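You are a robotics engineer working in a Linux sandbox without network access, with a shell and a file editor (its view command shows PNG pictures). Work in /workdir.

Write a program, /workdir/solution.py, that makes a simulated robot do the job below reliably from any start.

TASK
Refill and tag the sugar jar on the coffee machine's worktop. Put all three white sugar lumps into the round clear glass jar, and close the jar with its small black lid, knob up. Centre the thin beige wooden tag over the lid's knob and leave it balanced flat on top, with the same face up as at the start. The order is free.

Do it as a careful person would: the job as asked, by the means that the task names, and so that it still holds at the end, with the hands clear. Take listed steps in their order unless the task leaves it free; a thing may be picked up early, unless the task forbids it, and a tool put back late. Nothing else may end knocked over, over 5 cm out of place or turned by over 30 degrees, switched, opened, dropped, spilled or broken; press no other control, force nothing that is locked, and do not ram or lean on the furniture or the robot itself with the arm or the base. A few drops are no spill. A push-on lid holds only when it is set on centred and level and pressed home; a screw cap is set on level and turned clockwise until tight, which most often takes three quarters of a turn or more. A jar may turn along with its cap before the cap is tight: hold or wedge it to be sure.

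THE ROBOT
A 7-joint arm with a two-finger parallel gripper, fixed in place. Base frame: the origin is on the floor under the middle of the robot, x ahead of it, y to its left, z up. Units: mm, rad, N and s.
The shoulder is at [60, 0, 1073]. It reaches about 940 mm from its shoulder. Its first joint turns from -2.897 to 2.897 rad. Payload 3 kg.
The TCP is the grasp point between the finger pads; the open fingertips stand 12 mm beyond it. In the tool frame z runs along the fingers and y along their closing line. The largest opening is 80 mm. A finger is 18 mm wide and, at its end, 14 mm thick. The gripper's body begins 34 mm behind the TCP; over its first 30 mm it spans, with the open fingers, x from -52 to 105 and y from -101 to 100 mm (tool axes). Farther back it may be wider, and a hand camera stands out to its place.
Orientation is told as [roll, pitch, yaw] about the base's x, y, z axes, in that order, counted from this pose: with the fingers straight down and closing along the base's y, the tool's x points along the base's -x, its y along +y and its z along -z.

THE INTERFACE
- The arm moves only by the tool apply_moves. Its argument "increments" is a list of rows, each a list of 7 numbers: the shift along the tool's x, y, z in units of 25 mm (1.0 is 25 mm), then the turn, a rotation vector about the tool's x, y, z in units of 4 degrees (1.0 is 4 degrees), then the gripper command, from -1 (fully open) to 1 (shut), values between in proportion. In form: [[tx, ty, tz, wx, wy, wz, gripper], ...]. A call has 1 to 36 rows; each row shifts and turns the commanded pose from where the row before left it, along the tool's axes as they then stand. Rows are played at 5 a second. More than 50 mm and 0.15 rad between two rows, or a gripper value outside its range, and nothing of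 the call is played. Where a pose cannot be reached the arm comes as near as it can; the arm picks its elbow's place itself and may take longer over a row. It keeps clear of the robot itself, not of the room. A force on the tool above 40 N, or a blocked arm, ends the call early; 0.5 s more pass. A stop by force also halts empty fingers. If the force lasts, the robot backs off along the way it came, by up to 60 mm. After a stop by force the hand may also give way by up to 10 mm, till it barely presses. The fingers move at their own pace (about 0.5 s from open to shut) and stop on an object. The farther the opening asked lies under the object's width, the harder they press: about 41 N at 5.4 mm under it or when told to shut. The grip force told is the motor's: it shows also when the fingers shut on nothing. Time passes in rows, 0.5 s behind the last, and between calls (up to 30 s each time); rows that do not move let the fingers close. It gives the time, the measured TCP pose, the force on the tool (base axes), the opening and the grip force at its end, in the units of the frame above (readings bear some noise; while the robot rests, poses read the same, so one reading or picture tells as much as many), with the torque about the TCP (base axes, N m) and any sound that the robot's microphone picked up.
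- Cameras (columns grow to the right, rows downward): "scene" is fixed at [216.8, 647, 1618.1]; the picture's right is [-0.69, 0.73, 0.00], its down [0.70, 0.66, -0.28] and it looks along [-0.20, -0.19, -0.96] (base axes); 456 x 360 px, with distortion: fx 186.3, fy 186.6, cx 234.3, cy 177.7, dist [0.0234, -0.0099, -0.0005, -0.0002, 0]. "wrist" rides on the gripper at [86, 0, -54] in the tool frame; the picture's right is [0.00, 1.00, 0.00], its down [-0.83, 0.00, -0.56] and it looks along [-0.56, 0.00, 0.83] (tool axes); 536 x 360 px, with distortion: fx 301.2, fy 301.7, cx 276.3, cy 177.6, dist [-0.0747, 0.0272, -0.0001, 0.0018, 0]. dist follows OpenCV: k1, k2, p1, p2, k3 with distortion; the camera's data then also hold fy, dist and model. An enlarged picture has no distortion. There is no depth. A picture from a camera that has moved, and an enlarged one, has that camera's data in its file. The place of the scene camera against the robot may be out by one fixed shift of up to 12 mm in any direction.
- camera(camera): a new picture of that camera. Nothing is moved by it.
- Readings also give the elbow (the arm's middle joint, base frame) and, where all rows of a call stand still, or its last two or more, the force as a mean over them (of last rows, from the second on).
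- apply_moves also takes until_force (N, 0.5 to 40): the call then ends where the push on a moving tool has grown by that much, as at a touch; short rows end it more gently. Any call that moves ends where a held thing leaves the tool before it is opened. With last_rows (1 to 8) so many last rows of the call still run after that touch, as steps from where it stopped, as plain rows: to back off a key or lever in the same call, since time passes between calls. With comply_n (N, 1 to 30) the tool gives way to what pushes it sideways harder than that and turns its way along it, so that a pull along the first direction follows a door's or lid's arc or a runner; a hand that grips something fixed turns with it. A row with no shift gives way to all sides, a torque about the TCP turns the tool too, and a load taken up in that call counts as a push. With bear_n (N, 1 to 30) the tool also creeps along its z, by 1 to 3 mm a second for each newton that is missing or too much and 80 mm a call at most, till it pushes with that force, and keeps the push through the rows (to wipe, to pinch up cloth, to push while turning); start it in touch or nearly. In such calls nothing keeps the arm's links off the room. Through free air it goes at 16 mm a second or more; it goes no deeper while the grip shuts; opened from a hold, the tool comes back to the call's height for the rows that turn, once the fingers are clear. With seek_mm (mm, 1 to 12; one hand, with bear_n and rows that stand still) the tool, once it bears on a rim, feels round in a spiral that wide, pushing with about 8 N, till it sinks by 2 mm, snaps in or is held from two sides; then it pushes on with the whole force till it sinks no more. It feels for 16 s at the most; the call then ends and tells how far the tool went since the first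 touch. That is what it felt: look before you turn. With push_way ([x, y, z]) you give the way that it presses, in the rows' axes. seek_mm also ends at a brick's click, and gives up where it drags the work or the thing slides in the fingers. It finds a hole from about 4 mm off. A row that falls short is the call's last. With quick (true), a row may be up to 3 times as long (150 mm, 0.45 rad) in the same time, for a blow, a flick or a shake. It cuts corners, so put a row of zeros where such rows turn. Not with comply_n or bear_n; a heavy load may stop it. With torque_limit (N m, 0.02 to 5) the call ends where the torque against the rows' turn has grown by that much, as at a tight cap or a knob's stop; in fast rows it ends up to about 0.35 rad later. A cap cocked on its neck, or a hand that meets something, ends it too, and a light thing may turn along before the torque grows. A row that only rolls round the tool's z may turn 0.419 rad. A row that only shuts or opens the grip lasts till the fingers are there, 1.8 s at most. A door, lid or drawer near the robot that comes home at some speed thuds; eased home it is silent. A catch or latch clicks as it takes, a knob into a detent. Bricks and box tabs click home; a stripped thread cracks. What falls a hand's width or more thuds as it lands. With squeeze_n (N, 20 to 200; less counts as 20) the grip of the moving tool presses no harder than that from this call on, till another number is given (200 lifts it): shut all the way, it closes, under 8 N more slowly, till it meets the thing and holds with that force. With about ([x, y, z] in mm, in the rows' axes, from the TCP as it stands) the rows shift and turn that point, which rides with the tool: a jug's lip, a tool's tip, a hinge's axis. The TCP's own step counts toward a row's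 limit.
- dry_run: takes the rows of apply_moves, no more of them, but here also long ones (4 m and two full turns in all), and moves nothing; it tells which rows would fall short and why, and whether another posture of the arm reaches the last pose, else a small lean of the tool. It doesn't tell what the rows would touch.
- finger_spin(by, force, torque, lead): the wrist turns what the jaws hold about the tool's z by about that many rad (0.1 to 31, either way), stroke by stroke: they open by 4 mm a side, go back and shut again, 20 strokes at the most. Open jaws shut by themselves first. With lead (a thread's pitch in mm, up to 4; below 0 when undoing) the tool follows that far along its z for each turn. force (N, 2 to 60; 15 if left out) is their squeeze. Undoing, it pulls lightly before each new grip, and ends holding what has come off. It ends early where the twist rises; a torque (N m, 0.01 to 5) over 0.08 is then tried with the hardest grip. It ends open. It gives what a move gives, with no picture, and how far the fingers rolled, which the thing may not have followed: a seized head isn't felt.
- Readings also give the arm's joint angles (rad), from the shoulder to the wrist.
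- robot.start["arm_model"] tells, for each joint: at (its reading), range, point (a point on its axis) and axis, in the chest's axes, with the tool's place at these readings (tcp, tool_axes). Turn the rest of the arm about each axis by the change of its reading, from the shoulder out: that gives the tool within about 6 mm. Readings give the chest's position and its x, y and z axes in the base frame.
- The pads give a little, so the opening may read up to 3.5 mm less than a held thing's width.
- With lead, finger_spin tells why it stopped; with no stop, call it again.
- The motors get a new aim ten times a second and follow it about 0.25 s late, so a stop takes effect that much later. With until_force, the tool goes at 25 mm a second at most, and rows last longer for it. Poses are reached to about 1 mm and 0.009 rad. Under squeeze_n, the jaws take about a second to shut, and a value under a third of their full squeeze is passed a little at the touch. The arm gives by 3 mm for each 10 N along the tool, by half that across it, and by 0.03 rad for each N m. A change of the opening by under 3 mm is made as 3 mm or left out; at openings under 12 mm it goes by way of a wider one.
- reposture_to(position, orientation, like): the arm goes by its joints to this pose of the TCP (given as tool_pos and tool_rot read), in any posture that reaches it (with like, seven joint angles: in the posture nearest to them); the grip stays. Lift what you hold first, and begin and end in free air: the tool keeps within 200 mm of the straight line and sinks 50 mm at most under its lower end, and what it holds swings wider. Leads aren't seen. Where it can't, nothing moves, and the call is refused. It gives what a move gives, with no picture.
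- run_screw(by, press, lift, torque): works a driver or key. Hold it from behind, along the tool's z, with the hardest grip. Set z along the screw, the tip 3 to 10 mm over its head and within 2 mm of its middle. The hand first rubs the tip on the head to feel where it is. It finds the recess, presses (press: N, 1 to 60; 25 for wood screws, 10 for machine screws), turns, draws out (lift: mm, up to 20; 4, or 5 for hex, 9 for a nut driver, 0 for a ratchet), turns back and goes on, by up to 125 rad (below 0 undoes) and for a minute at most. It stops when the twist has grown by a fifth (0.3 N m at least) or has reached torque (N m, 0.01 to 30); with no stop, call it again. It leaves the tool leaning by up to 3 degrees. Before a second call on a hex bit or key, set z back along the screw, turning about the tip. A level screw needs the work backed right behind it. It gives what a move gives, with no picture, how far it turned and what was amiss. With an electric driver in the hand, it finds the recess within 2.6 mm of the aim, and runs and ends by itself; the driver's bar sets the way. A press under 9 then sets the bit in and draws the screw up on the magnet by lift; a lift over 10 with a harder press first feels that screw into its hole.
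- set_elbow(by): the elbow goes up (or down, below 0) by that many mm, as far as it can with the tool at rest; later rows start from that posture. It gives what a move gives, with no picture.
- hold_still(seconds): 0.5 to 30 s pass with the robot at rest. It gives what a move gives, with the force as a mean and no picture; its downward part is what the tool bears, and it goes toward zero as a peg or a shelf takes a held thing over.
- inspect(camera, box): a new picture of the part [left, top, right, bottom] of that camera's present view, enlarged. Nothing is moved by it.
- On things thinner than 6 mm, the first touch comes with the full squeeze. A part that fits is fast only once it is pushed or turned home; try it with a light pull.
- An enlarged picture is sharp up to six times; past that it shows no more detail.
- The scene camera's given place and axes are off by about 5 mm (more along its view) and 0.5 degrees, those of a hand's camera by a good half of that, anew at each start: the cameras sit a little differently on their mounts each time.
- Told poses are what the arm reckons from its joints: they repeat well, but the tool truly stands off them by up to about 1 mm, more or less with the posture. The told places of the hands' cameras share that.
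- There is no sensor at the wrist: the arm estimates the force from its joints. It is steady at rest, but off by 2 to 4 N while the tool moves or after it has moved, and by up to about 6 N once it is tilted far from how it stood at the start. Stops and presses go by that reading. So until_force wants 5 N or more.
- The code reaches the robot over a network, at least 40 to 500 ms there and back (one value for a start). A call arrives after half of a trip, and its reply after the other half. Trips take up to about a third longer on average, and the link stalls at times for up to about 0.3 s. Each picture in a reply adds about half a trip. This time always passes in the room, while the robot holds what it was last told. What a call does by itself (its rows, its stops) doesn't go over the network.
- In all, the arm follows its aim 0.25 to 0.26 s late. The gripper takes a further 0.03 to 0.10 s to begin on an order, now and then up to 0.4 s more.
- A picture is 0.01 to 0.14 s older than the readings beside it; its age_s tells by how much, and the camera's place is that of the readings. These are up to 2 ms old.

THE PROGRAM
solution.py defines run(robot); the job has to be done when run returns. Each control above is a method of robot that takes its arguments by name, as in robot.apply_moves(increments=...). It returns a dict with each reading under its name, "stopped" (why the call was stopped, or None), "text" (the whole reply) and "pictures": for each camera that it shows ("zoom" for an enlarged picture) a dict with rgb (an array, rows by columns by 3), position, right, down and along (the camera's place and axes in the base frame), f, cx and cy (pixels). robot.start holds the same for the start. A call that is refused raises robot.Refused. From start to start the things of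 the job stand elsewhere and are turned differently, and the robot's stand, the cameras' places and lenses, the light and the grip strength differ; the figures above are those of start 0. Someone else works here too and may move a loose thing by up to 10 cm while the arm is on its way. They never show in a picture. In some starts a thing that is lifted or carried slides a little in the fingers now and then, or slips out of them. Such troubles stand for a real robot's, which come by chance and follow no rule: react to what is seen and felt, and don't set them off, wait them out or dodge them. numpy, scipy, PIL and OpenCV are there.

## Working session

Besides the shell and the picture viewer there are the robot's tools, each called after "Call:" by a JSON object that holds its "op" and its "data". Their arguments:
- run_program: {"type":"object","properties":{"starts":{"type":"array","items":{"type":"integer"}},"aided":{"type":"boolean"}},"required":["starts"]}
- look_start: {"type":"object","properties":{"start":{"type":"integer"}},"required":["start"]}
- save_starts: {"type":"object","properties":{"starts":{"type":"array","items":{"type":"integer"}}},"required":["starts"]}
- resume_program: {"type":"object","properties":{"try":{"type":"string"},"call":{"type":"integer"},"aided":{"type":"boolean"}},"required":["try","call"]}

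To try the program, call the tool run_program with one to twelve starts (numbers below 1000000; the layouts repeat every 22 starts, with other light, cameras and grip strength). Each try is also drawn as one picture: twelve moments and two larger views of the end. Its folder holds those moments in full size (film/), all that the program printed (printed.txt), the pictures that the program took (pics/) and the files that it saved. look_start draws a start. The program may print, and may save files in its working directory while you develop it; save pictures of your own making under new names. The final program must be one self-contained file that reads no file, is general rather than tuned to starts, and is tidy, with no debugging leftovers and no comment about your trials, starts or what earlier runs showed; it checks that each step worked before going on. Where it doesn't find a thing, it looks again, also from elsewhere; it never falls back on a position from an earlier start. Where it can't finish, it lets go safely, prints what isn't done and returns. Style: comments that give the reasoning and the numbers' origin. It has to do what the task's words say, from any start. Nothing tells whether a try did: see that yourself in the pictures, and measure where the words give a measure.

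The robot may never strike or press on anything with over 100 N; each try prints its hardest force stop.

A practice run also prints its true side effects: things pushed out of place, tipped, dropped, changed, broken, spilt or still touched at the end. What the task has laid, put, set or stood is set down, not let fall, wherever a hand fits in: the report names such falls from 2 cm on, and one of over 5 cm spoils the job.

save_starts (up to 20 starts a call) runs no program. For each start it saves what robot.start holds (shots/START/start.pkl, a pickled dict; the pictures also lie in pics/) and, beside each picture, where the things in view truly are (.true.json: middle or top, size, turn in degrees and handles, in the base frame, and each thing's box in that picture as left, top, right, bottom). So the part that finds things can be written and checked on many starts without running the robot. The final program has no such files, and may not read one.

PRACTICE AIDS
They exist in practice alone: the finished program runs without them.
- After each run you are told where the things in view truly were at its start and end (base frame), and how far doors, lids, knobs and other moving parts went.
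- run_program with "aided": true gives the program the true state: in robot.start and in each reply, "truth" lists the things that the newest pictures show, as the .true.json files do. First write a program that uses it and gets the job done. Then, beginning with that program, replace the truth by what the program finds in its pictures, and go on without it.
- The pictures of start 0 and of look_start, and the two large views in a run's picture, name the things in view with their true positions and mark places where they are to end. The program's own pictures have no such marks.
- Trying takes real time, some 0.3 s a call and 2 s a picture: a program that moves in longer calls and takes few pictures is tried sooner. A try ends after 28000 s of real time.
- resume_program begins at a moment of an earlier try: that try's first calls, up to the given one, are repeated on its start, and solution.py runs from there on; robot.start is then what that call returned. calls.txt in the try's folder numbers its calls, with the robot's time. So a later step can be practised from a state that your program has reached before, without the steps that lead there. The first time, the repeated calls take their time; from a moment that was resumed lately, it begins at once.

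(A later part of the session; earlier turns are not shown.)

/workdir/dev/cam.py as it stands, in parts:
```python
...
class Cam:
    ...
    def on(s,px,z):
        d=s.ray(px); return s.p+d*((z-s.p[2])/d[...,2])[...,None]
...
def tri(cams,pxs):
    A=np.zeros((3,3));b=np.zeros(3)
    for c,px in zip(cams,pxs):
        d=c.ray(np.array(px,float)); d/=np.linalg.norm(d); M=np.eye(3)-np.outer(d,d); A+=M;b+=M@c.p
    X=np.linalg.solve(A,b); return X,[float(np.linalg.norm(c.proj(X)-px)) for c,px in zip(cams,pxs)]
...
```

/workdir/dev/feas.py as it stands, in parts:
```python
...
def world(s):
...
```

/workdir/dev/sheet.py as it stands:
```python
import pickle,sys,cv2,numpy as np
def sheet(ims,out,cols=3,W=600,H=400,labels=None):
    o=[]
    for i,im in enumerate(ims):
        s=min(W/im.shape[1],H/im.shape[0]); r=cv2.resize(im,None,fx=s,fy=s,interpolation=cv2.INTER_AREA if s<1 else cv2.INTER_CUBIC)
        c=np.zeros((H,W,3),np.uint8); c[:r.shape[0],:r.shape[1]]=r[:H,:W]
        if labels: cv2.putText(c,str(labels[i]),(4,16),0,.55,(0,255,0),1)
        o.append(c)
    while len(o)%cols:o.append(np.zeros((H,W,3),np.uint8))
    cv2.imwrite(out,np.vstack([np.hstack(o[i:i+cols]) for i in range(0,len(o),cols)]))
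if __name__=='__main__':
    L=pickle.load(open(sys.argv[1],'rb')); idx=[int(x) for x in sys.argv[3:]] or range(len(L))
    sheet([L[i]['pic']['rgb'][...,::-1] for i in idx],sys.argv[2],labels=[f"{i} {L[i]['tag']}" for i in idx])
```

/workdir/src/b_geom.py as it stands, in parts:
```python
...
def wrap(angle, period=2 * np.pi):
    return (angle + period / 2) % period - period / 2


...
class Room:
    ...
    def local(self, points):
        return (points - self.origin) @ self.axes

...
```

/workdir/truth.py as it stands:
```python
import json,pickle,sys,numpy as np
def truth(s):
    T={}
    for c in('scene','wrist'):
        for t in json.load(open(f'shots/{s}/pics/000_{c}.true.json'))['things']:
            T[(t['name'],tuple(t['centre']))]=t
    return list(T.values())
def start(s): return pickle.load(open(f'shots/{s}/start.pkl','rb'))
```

```bash
cd /workdir; cat dev/ex1.py dev/ex2.py dev/ex3.py; python3 - <<'E'
import pickle
for r in ('004_start0','005_start8','006_start10','007_start10'):
    L=pickle.load(open(f'runs/{r}/log.pkl','rb'))
    print(r,[(i,l['tag']) for i,l in enumerate(L)])
E
python3 - <<'E'
import sys; sys.path.insert(0,'dev'); sys.path.insert(0,'.')
from feas import *
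for s in range(22):
    room,th=world(s)
    print(s,round(np.degrees(room.yaw)),np.round(room.local(np.array([60,0,1073.]))[:2]),[(t.kind[0],*np.round(room.local(t.foot)[:2]).astype(int).tolist(),round(np.degrees(wrap(t.yaw-room.yaw,np.pi/2 if t.kind=='lump' else np.pi)))) for t in th if t.kind not in('coaster','lid')])
E
python3 dev/sheet.py runs/005_start8/log.pkl pics/s5.png
```

```text
def run(robot):
    a=Arm(robot)
    T=robot.start['truth']; T=T['things'] if isinstance(T,dict) else T
    lid=[t for t in T if t['name']=='sugar jar lid'][0]; jar=[t for t in T if t['name']=='sugar lump jar'][0]
    th=np.radians(lid['yaw']); U=np.array([np.cos(th),np.sin(th),0]);V=np.array([-np.sin(th),np.cos(th),0]);O=np.array(lid['centre'][:2]+[0.])
    P=lambda u,v,z:O+u*U+v*V+[0,0,z]
    Y=th+np.pi/2
    r=a.go(P(-250,-230,1280),down(Y)); print(r['text']); print(r.keys())
    p=a.shot('survey'); print({k:v for k,v in p.items() if k!='rgb'})
    p=a.shot('survey_zoom',box=[134,60,402,240]); print({k:(v if k!='rgb' else v.shape) for k,v in p.items()})
    p=a.shot('survey_zoom_sq',box=[200,100,300,200]); print({k:(v if k!='rgb' else v.shape) for k,v in p.items()})
    a.go(P(-250,-230,1280),down(Y,-0.7)); a.shot('up')
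    a.go(P(-50,-230,1250),down(Y+.5,-0.5)); a.shot('right')
    a.go(P(0,-130,1150),down(Y+.6)); a.shot('right2')
    a.go(P(0,-60,1050),down(Y)); a.shot('lid')
    a.go(P(0,0,1000),down(Y)); a.shot('lid2'); a.shot('lid2z',box=[134,120,402,300])
    a.go(P(0,-150,1030),down(Y,-.5)); a.shot('lid3'); a.shot('lid3z',box=[200,100,350,200])
    a.go(P(-50,-200,1150),down(Y))
    a.go(P(-260,-200,1150),down(Y,-.4)); a.shot('front')
    a.go(P(-480,-200,1200),down(Y-.6,-.3)); a.shot('left')
    J=np.array(jar['centre'][:2]+[0.])
    a.go(J+[0,0,1120]-60*V,down(Y)); a.shot('jar')
    a.go(J+[0,0,1060],down(Y)); a.shot('jar2')
    a.grip(16); a.shot('jar3'); a.shot('sc','scene')
    a.grip(80)
    a.go(J+[0,0,1060]-150*V,down(Y,-.6)); a.shot('jar4')
    r=robot.dry_run(increments=[[0,0,-4,0,0,0,-1],[-20,0,0,0,0,0,-1]]); print(r)
    a.save()
def run(robot):
    a=Arm(robot)
    sc=robot.start['pictures']['scene']
    def zoom(tag,half=190,back=60):
        p,R=pose(a.last); d=p-R[:,2]*back-sc['position']; z=d@sc['along']
        x=sc['cx']+sc['f']*(d@sc['right'])/z; y=sc['cy']+sc['f']*(d@sc['down'])/z; h=half*sc['f']/z
        a.shot(tag,'scene',[max(0,x-h),max(0,y-h*.79),min(456,x+h),min(360,y+h*.79)])
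    a.go([200,300,1300],down(0))
    a.go([400,100,1400],down(0))
    for y in(-90,-45,0,45,90,135,180):
        a.go([400,100,1400],down(np.radians(y))); zoom(f'y{y}')
        if y in(0,90): zoom(f'arm{y}',330,150)
    a.go([400,100,1400],down(np.radians(90)))
    a.go([400,100,1400],down(np.radians(0)))
    a.go([400,0,1440],down(0,0,-1.5)); zoom('below')
    a.grip(16); zoom('below16')
    a.go([400,100,1400],down(0)); a.go([400,100,1400],down(np.pi/2)); zoom('f16',80,10)
    r=robot.camera(camera='wrist'); print(r['text']); print(r.keys())
    r=robot.inspect(camera='wrist',box=[10.5,10,100,100]); print(r['text']); print(r.keys())
    a.save()
def run(robot):
    a=Arm(robot)
    def things(): 
        T=robot.camera(camera='scene')['truth']; return T
    T=things()
    g=lambda n:[t for t in T if t['name']==n]
    lid=g('sugar jar lid')[0]; jar=g('sugar lump jar')[0]; tag=g('wooden jar tag')[0]
    lump=min(g('sugar lump'),key=lambda t:t['centre'][1])
    Y=np.radians(lid['yaw'])+np.pi/2
    near=lambda y,per:Y+(y-Y+per/2)%per-per/2
    at=lambda t,z:np.array(t['centre'][:2]+[z])
    def touch(dz,f=5):
        p,R=pose(a.last); r=a.go(p-[0,0,dz],R,step=2,until_force=f); print('touch',r['stopped'],r['tool_pos'],r['ft_force'],r['ft_torque']); return r
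    def show(): print([(t['name'],t['centre'],t['yaw'],t['tilt'],t['foot_top_z']) for t in things() if 'size' in t and 'brew' not in t['name']])
    R=down(near(np.radians(lump['yaw']),np.pi/2))
    a.go(at(lump,1100),R); a.grip(34); a.go(at(lump,960),R); a.shot('lump0'); a.go(at(lump,933),R,step=10); a.shot('lump1')
    a.grip(0,6,squeeze_n=20); a.shot('lump2')
    a.go(at(lump,1040),R); a.shot('lump3'); R=down(Y); a.go(at(jar,1040),R); a.shot('lump4'); a.go(at(jar,1010),R,step=10)
    touch(30); a.shot('lump5'); p,_=pose(a.last); a.go(p+[0,0,4],R); a.grip(20); print(a.last['text']); a.shot('lump6'); a.go(at(jar,1060),R); a.shot('lump7'); show()
    a.grip(40); a.go(at(jar,1100)-[80,80,0],R); a.go(at(lid,1100)-[80,80,0],R); a.go(at(lid,1000),R); a.go(at(lid,955),R,step=15); a.shot('lid0'); a.grip(0,6,squeeze_n=200); a.shot('lid1')
    a.go(at(lid,1050),R); a.shot('lid2'); a.shot('lid2s','scene'); a.go(at(lid,1060)-[80,80,0],R); a.go(at(jar,1060),R); a.shot('lid3')
    touch(40); a.shot('lid4'); show(); touch(10,12); show(); a.grip(40); a.go(at(jar,1100),R); a.shot('lid5'); show()
    R=down(near(np.radians(tag['yaw']),np.pi))
    a.grip(70); a.go(at(tag,1100),R); a.go(at(tag,940),R); a.shot('tag0'); touch(20); p,_=pose(a.last); a.go(p+[0,0,1.5],R); a.grip(0,6,squeeze_n=20); a.shot('tag1')
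    a.go(at(tag,1080),R); a.shot('tag2'); show(); a.go(at(jar,1080),R); a.shot('tag3'); touch(40); a.shot('tag4'); show(); a.grip(70); a.go(at(jar,1120),R); a.shot('tag5'); show()
    a.save()
004_start0 [(0, 'survey'), (1, 'survey_zoom'), (2, 'survey_zoom_sq'), (3, 'up'), (4, 'right'), (5, 'right2'), (6, 'lid'), (7, 'lid2'), (8, 'lid2z'), (9, 'lid3'), (10, 'lid3z'), (11, 'front'), (12, 'left'), (13, 'jar'), (14, 'jar2'), (15, 'jar3'), (16, 'sc'), (17, 'jar4')]
005_start8 [(0, 'y-90'), (1, 'y-45'), (2, 'y0'), (3, 'arm0'), (4, 'y45'), (5, 'y90'), (6, 'arm90'), (7, 'y135'), (8, 'y180'), (9, 'below'), (10, 'below16'), (11, 'f16')]
006_start10 [(0, 'lump0'), (1, 'lump1'), (2, 'lump2'), (3, 'lump3'), (4, 'lump4'), (5, 'lump5'), (6, 'lump6'), (7, 'lump7'), (8, 'lid0'), (9, 'lid1'), (10, 'lid2'), (11, 'lid2s'), (12, 'lid3'), (13, 'lid4'), (14, 'lid5'), (15, 'tag0'), (16, 'tag1'), (17, 'tag2'), (18, 'tag3'), (19, 'tag4'), (20, 'tag5')]
007_start10 [(0, 'v1'), (1, 'v1'), (2, 'v2'), (3, 'v2'), (4, 'v3'), (5, 'v3'), (6, 'c1'), (7, 'c1'), (8, 'c2'), (9, 'c2'), (10, 'in1'), (11, 'in2'), (12, 'j0'), (13, 'j1'), (14, 'j2'), (15, 'j3')]
0 -45 [  92. -607.] [('l', -190, -87, -17), ('j', -229, 17, 63), ('l', 114, -13, 20), ('l', 304, -146, -3), ('t', 139, -94, -60)]
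1 -45 [ 142. -607.] [('l', -273, -33, -32), ('j', -180, -82, 49), ('l', -156, 27, 19), ('l', 8, -104, 15), ('t', 102, -75, -49)]
2 -90 [  -0. -590.] [('l', -5, -53, -9), ('j', -201, -75, -86), ('l', 21, -102, -45), ('l', 150, 113, -20), ('t', 149, -150, 8)]
3 -45 [  42. -658.] [('l', -190, 61, -1), ('j', -113, -96, -78), ('l', 102, -124, -18), ('l', 121, -170, 30), ('t', 213, -141, 45)]
4 -45 [  92. -708.] [('l', 112, 13, 33), ('j', -181, -139, 52), ('l', -109, 11, -6), ('l', 95, -106, -19), ('t', 242, -103, 17)]
5 -45 [  92. -708.] [('l', 123, -144, -36), ('j', -196, -122, 2), ('l', 170, -110, -37), ('l', -94, -8, -27), ('t', 140, -30, -1)]
6 -45 [-258. -608.] [('l', -268, -173, 5), ('j', -173, 100, 72), ('l', -90, 104, 0), ('l', -111, -105, -36), ('t', 86, -65, 24)]
7 -45 [ 143. -707.] [('j', -191, -86, 69), ('l', 115, -13, 41), ('l', 31, -66, -41), ('t', 217, -163, -19), ('l', -94, -71, -28)]
8 -45 [ 193. -558.] [('l', -112, -129, 44), ('j', -155, 32, 75), ('l', -124, -166, -8), ('l', 188, 103, -23), ('t', 129, -83, 75)]
9 -45 [  92. -708.] [('l', 58, -167, -29), ('j', -246, 15, 75), ('l', 9, -161, 24), ('l', 144, 18, -42), ('t', 211, -112, -32)]
10 -45 [  92. -708.] [('l', -222, 49, 37), ('j', -176, -96, 39), ('l', -54, -74, 16), ('l', 41, -123, 23), ('t', 208, -145, -10)]
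11 -45 [  92. -657.] [('j', -12, -128, -38), ('l', -127, 71, -1), ('l', -159, -164, -12), ('t', 204, -128, -47), ('l', -260, -168, -32)]
12 -45 [  92. -657.] [('l', -142, -11, 14), ('j', -209, -141, -13), ('l', 114, -161, 8), ('l', -118, 47, 32), ('t', 141, -18, 51)]
13 -45 [ 143. -658.] [('l', -192, 95, -12), ('j', -153, -79, -25), ('l', 73, -74, 4), ('l', 168, 92, -13), ('t', 158, -154, -18)]
14 -45 [ 142. -607.] [('l', -154, -138, -36), ('j', -243, -122, 66), ('l', -30, -171, 38), ('l', 263, -122, 6), ('t', 133, -88, 29)]
15 -45 [  92. -708.] [('l', -70, -26, 4), ('j', -177, 6, -30), ('l', 167, -38, -40), ('l', 257, -122, -28), ('t', 138, -128, 86)]
16 -45 [  42. -707.] [('l', -93, -170, -41), ('j', -234, -44, 33), ('l', 150, -165, 0), ('l', 282, -128, -33), ('t', 207, -139, 80)]
17 -45 [  92. -657.] [('l', 11, -95, -2), ('j', -233, -107, -71), ('l', -169, 57, 21), ('l', 136, -156, -16), ('t', 148, -25, 81)]
18 -45 [  93. -658.] [('l', 130, -157, -31), ('j', -193, -79, -37), ('l', -60, -147, -9), ('l', 97, -168, -16), ('t', 42, -101, -3)]
19 -45 [  93. -658.] [('l', 27, -127, -1), ('j', -223, 28, -48), ('l', -21, -69, 12), ('l', -79, -148, -4), ('t', 119, -82, 38)]
20 -45 [ 143. -658.] [('l', -89, -57, 17), ('j', -178, -147, 76), ('l', 1, -72, 3), ('l', -28, -167, -44), ('t', 194, -158, 28)]
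21 -45 [  92. -607.] [('l', 139, -156, 4), ('j', -181, 7, 42), ('l', -246, -165, -34), ('l', 113, 83, -36), ('t', 145, -19, 71)]
```

View /workdir/pics/s5.png

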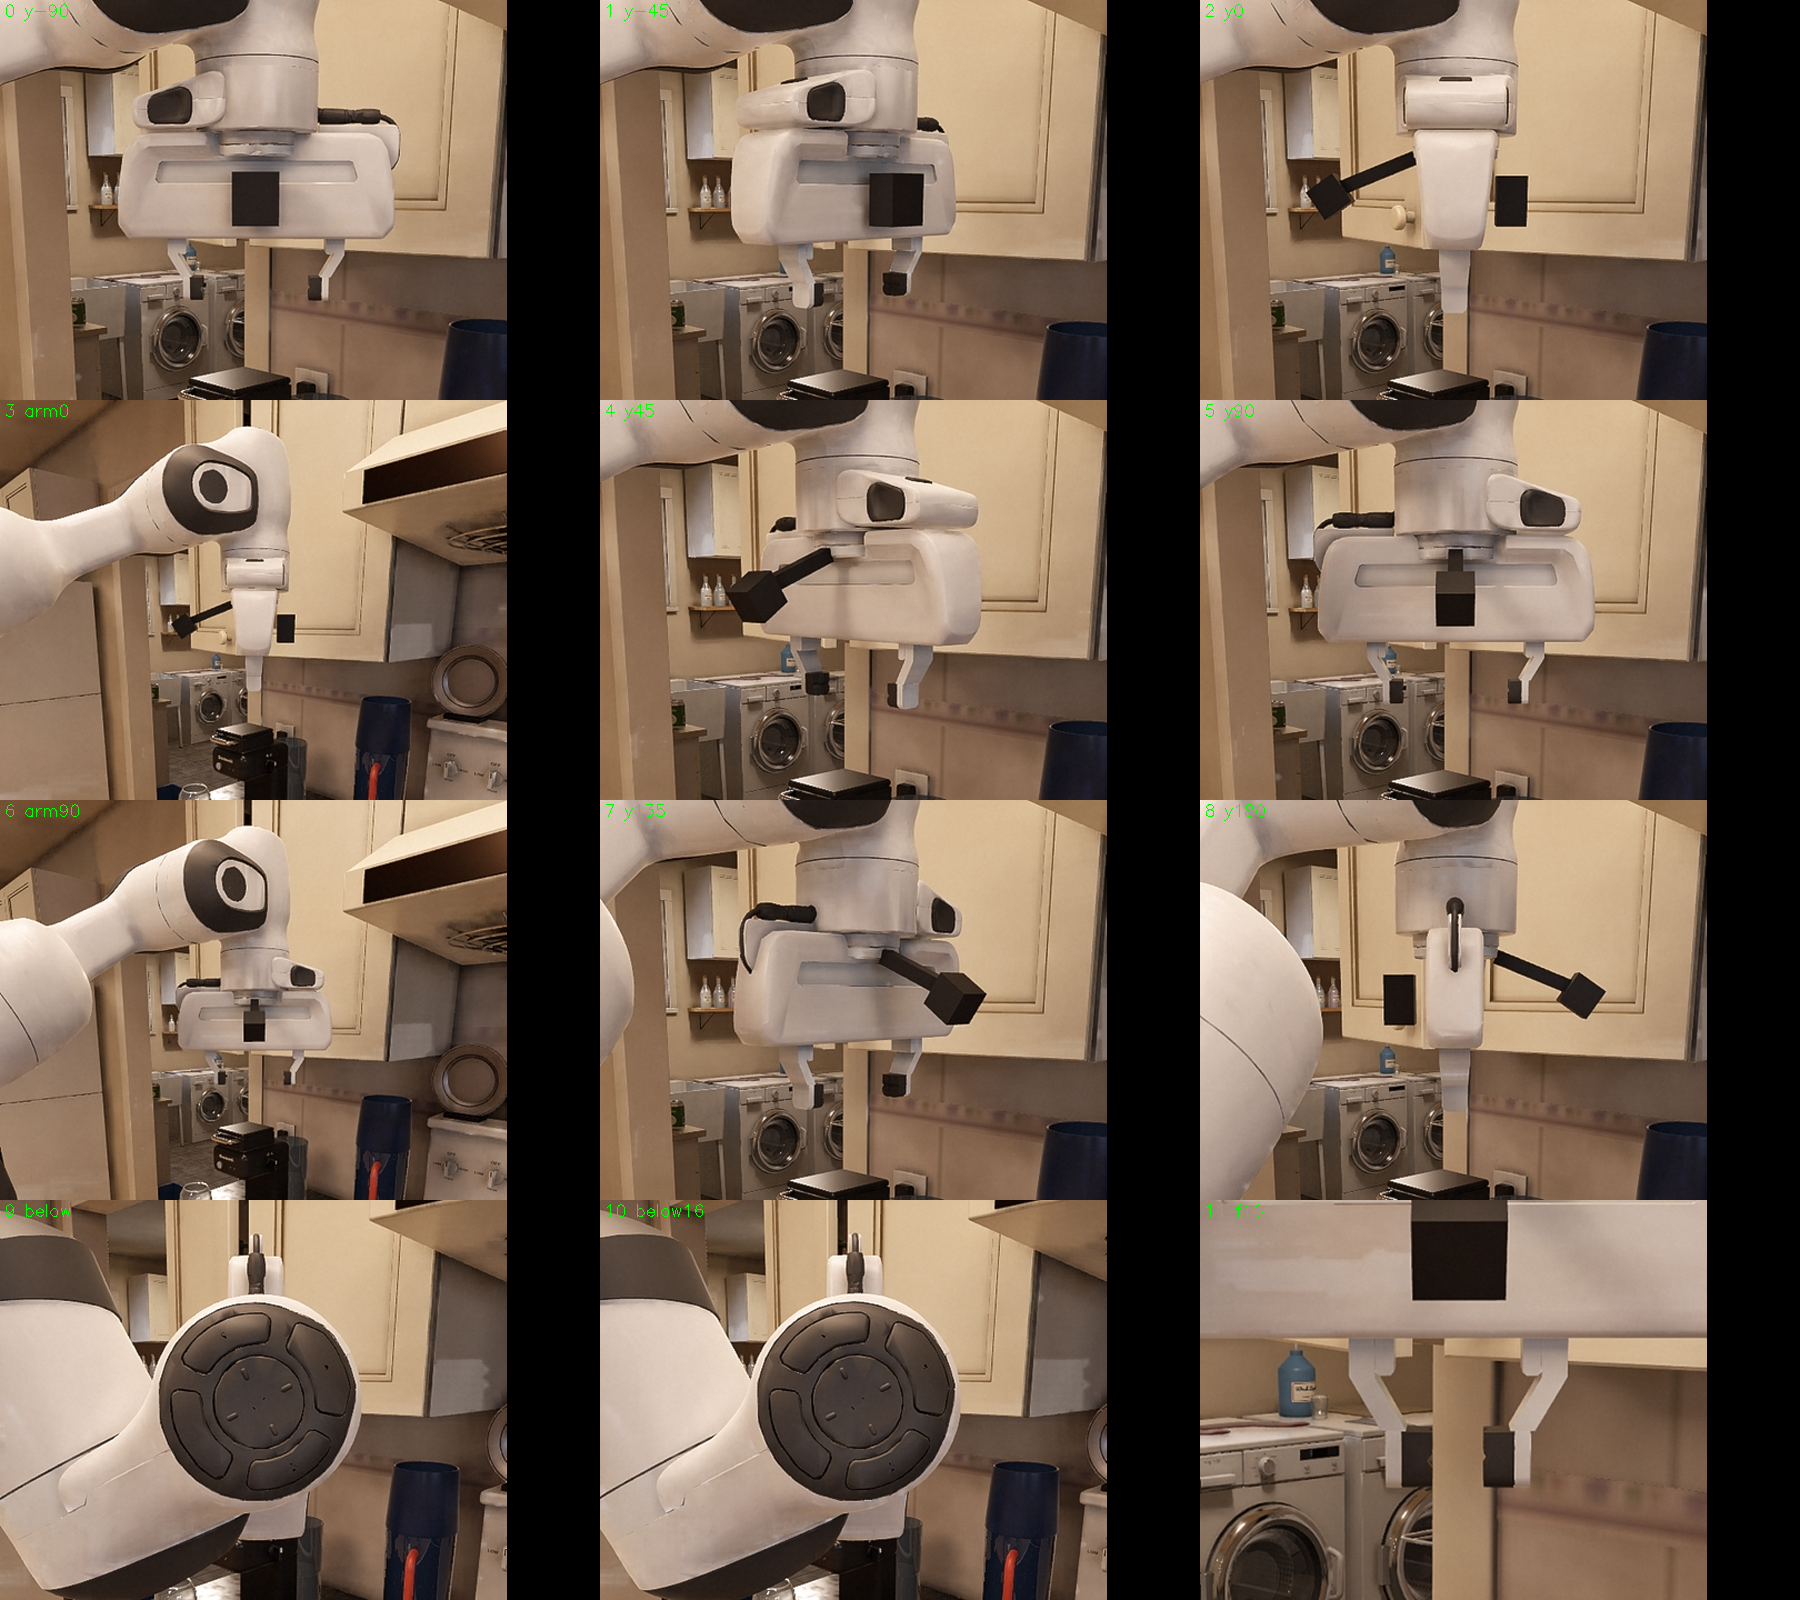

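```bash
cd /workdir; python3 dev/sheet.py runs/007_start10/log.pkl pics/s7.png 0 2 4 6 8 10 11 12 13; python3 dev/sheet.py runs/006_start10/log.pkl pics/s6.png 0 2 4 7 8 10 12 14 15 17 18 20
```

```text
(no output)
```

View /workdir/pics/s7.png

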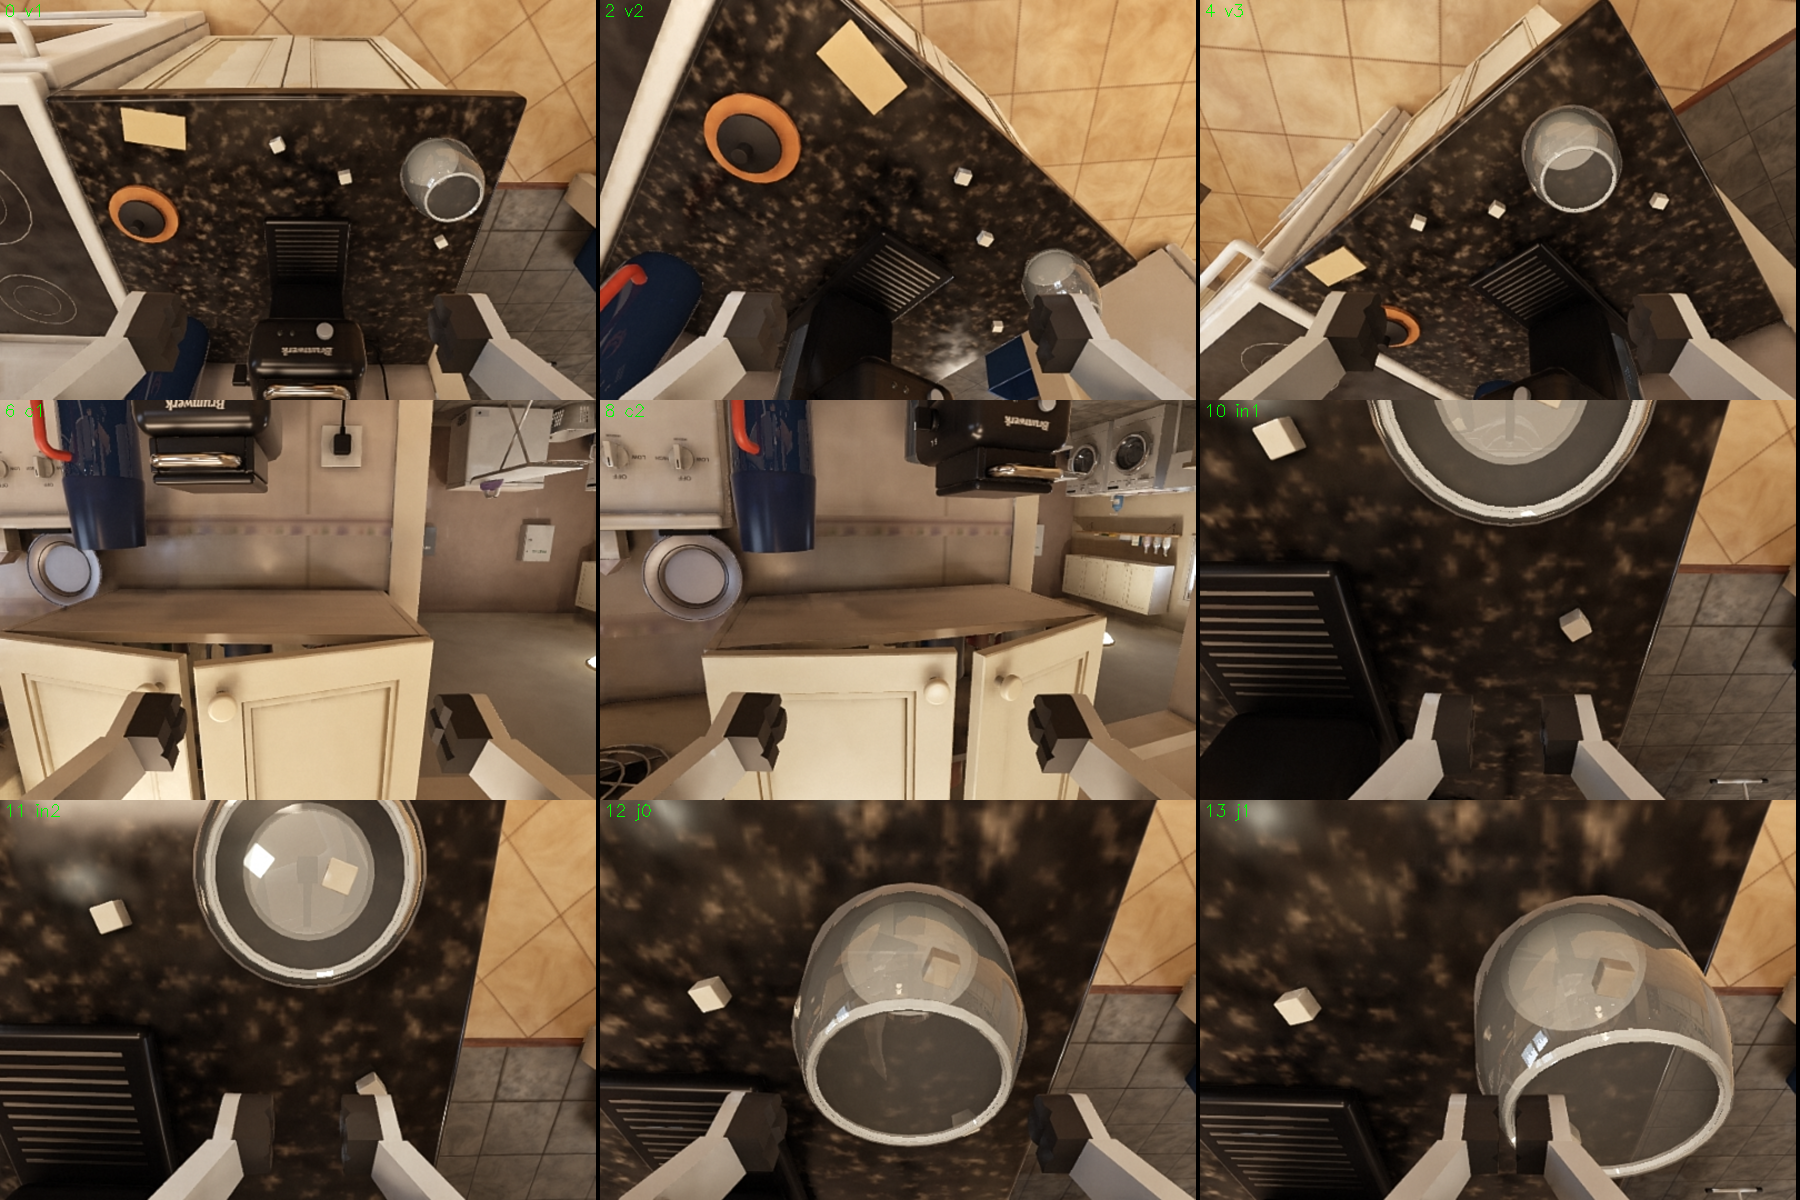

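View /workdir/pics/s6.png

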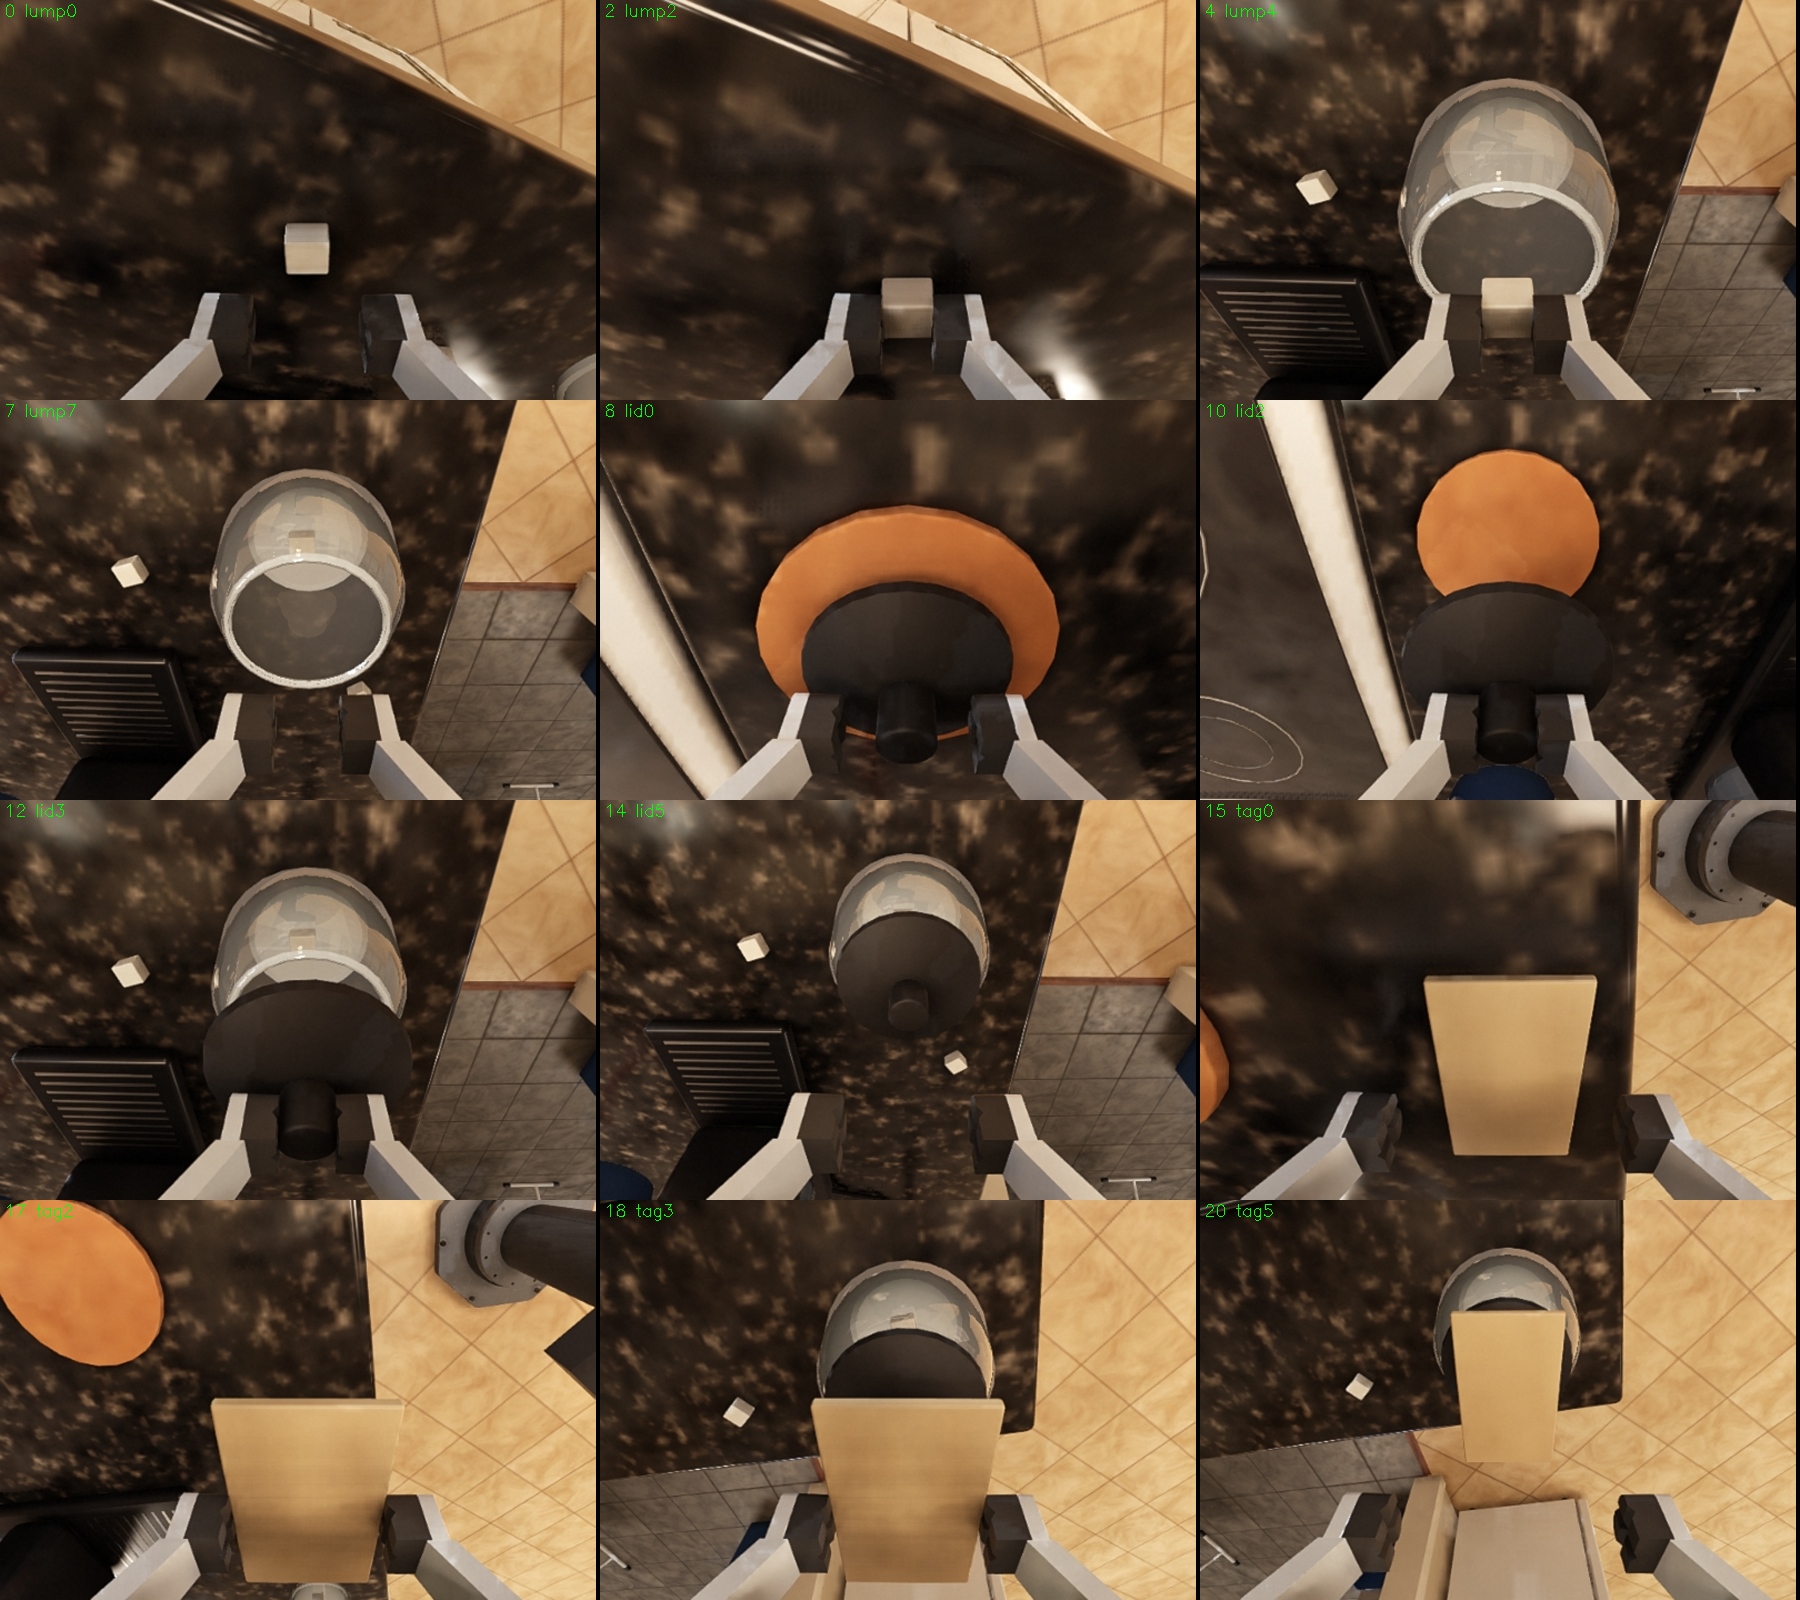

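```bash
cd /workdir; python3 - <<'E'
import sys; sys.path.insert(0,'dev'); sys.path.insert(0,'.')
from feas import *
from cam import Cam,tri
room,th=world(10)
L=pickle.load(open('runs/007_start10/log.pkl','rb'))
c=[Cam(L[6]['pic']),Cam(L[8]['pic'])]
for n,a,b in [('L inner',(175.5,234),(336.6,229.5)),('L outer',(388,212),(453.6,196)),('R inner',(163,229.5),(318.6,226.8)),('L knob',(200,276),(368,258)),('R knob',(135,262),(303,262))]:
    X,e=tri(c,[a,b]); print(n,np.round(room.local(X)),np.round(e,1))
print(np.round(room.local(c[1].on(np.array([94.5,231.]),915+468))))
for l in L[:6:2]: print({k:(np.round(v,5) if k!='rgb' else 0) for k,v in l['pic'].items() if k in('position','right','along','age_s','f','cx','cy')}, l['rd']['tool_rot'],l['rd']['tool_pos'])
print(L[0]['truth'][:3])
E
grep -n "touch\|lid" runs/006_start10/printed.txt | cut -c1-260 | tail -22; cat runs/006_start10/calls.txt | tail -5; ls runs/006_start10
```

```text
L inner [ 28.  50. 484.] [2.8 2.6]
L outer [-270.  127.  483.] [2.9 2.3]
R inner [ 50.  63. 483.] [2.3 2.2]
L knob [ -8.  22. 523.] [0.2 0.2]
R knob [ 82.  40. 520.] [3.1 3. ]
[336.  84. 468.]
{'position': array([ 271.7,  341.8, 1334.7]), 'right': array([-7.078e-01,  7.064e-01,  4.000e-04]), 'along': array([ 0.3966,  0.3977, -0.8274]), 'f': np.float64(301.2), 'cx': np.float64(276.3), 'cy': np.float64(177.6), 'age_s': np.float64(0.035)} [-0.002, 0.0, 0.788] [332.8, 403.7, 1280.6]
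{'position': array([ 488.1,  239.1, 1269.2]), 'right': array([-0.9963,  0.0855,  0.0055]), 'along': array([ 0.0437,  0.5625, -0.8257]), 'f': np.float64(301.2), 'cx': np.float64(276.3), 'cy': np.float64(177.6), 'age_s': np.float64(0.053)} [0.005, -0.004, 1.489] [495.3, 326.1, 1215.4]
{'position': array([ 153.8,  541.9, 1268.4]), 'right': array([-0.0896,  0.996 ,  0.0022]), 'along': array([ 0.557 ,  0.0519, -0.8289]), 'f': np.float64(301.2), 'cx': np.float64(276.3), 'cy': np.float64(177.6), 'age_s': np.float64(0.042)} [-0.002, 0.0, 0.087] [239.7, 550.6, 1213.6]
[{'name': 'sugar lump', 'centre': [373.0, 758.0, 921.0], 'size': [16.0, 16.0, 12.0], 'yaw': 82.0, 'tilt': 0, 'foot_top_z': [915.0, 927.0]}, {'name': 'sugar lump jar', 'centre': [303.0, 622.0, 962.0], 'size': [100.0, 100.0, 95.0], 'yaw': 174.0, 'tilt': 0, 'foot_top_z': [915.0, 1010.0]}, {'name': 'sugar lump', 'centre': [405.0, 552.0, 921.0], 'size': [16.0, 16.0, 12.0], 'yaw': -29.0, 'tilt': 0, 'foot_top_z': [915.0, 927.0]}]
23:touch stopped in row 13: the force on the tool changed by as much as was asked; the commanded pose now lies on the row's line, as far along as the tool got [303.2, 622.2, 991.2] [0.2, -2.1, 1.2] [0.16, 0.13, 0.17]
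64:touch stopped in row 14: the force on the tool changed by as much as was asked; the commanded pose now lies on the row's line, as far along as the tool got [303.9, 622.3, 1037.8] [0.9, -0.8, 0.8] [0.2, 0.05, 0.18]
65:[('sugar lump', [373.0, 758.0, 921.0], 82.0, 0, [915.0, 927.0]), ('sugar lump jar', [303.0, 622.0, 962.0], 176.0, 0, [915.0, 1010.0]), ('sugar lump', [405.0, 552.0, 921.0], -29.0, 0, [915.0, 927.0]), ('sugar lump', [306.0, 620.0, 927.0], 48.0, 0, [921.0, 93
80:touch stopped in row 5: the force on the tool changed by as much as was asked; the commanded pose now lies on the row's line, as far along as the tool got [304.0, 622.4, 1037.8] [0.3, -1.8, 0.4] [0.35, 0.0, 0.19]
81:[('sugar lump', [373.0, 758.0, 921.0], 82.0, 0, [915.0, 927.0]), ('sugar lump jar', [303.0, 622.0, 962.0], 176.0, 0, [915.0, 1010.0]), ('sugar lump', [405.0, 552.0, 921.0], -29.0, 0, [915.0, 927.0]), ('sugar lump', [306.0, 620.0, 927.0], 48.0, 0, [921.0, 93
84:[('sugar lump', [373.0, 758.0, 921.0], 82.0, 0, [915.0, 927.0]), ('sugar lump jar', [303.0, 622.0, 962.0], 176.0, 0, [915.0, 1010.0]), ('sugar lump', [405.0, 552.0, 921.0], -29.0, 0, [915.0, 927.0]), ('sugar lump', [306.0, 620.0, 927.0], 48.0, 0, [921.0, 93
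102:touch stopped in row 9: the force on the tool changed by as much as was asked; the commanded pose now lies on the row's line, as far along as the tool got [541.1, 316.0, 927.3] [0.4, 0.0, 1.7] [0.08, 0.19, 0.19]
106:[('sugar lump', [373.0, 758.0, 921.0], 82.0, 0, [915.0, 927.0]), ('sugar lump jar', [303.0, 622.0, 962.0], 176.0, 0, [915.0, 1010.0]), ('sugar lump', [405.0, 552.0, 921.0], -29.0, 0, [915.0, 927.0]), ('sugar lump', [306.0, 620.0, 927.0], 48.0, 0, [921.0, 9
122:touch stopped in row 16: the force on the tool changed by as much as was asked; the commanded pose now lies on the row's line, as far along as the tool got [302.4, 621.9, 1053.4] [-0.5, -0.3, 1.3] [0.05, 0.02, 0.2]
123:[('sugar lump', [373.0, 758.0, 921.0], 82.0, 0, [915.0, 927.0]), ('sugar lump jar', [303.0, 622.0, 962.0], 176.0, 0, [915.0, 1010.0]), ('sugar lump', [306.0, 620.0, 927.0], 48.0, 0, [921.0, 933.0]), ('sugar jar lid', [304.0, 622.0, 1022.0], -49.0, 0, [1004
126:[('sugar lump', [373.0, 758.0, 921.0], 82.0, 0, [915.0, 927.0]), ('sugar lump jar', [303.0, 622.0, 962.0], 176.0, 0, [915.0, 1010.0]), ('sugar jar lid', [304.0, 622.0, 1022.0], -49.0, 0, [1004.0, 1040.0]), ('wooden jar tag', [302.0, 623.0, 1042.0], 125.0, 
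61 83.7 s camera
62 85.5 s apply_moves
63 86.6 s apply_moves
64 86.9 s camera
65 87.3 s camera
calls.txt
film
film.png
log.pkl
pics
printed.txt
solution.py
```

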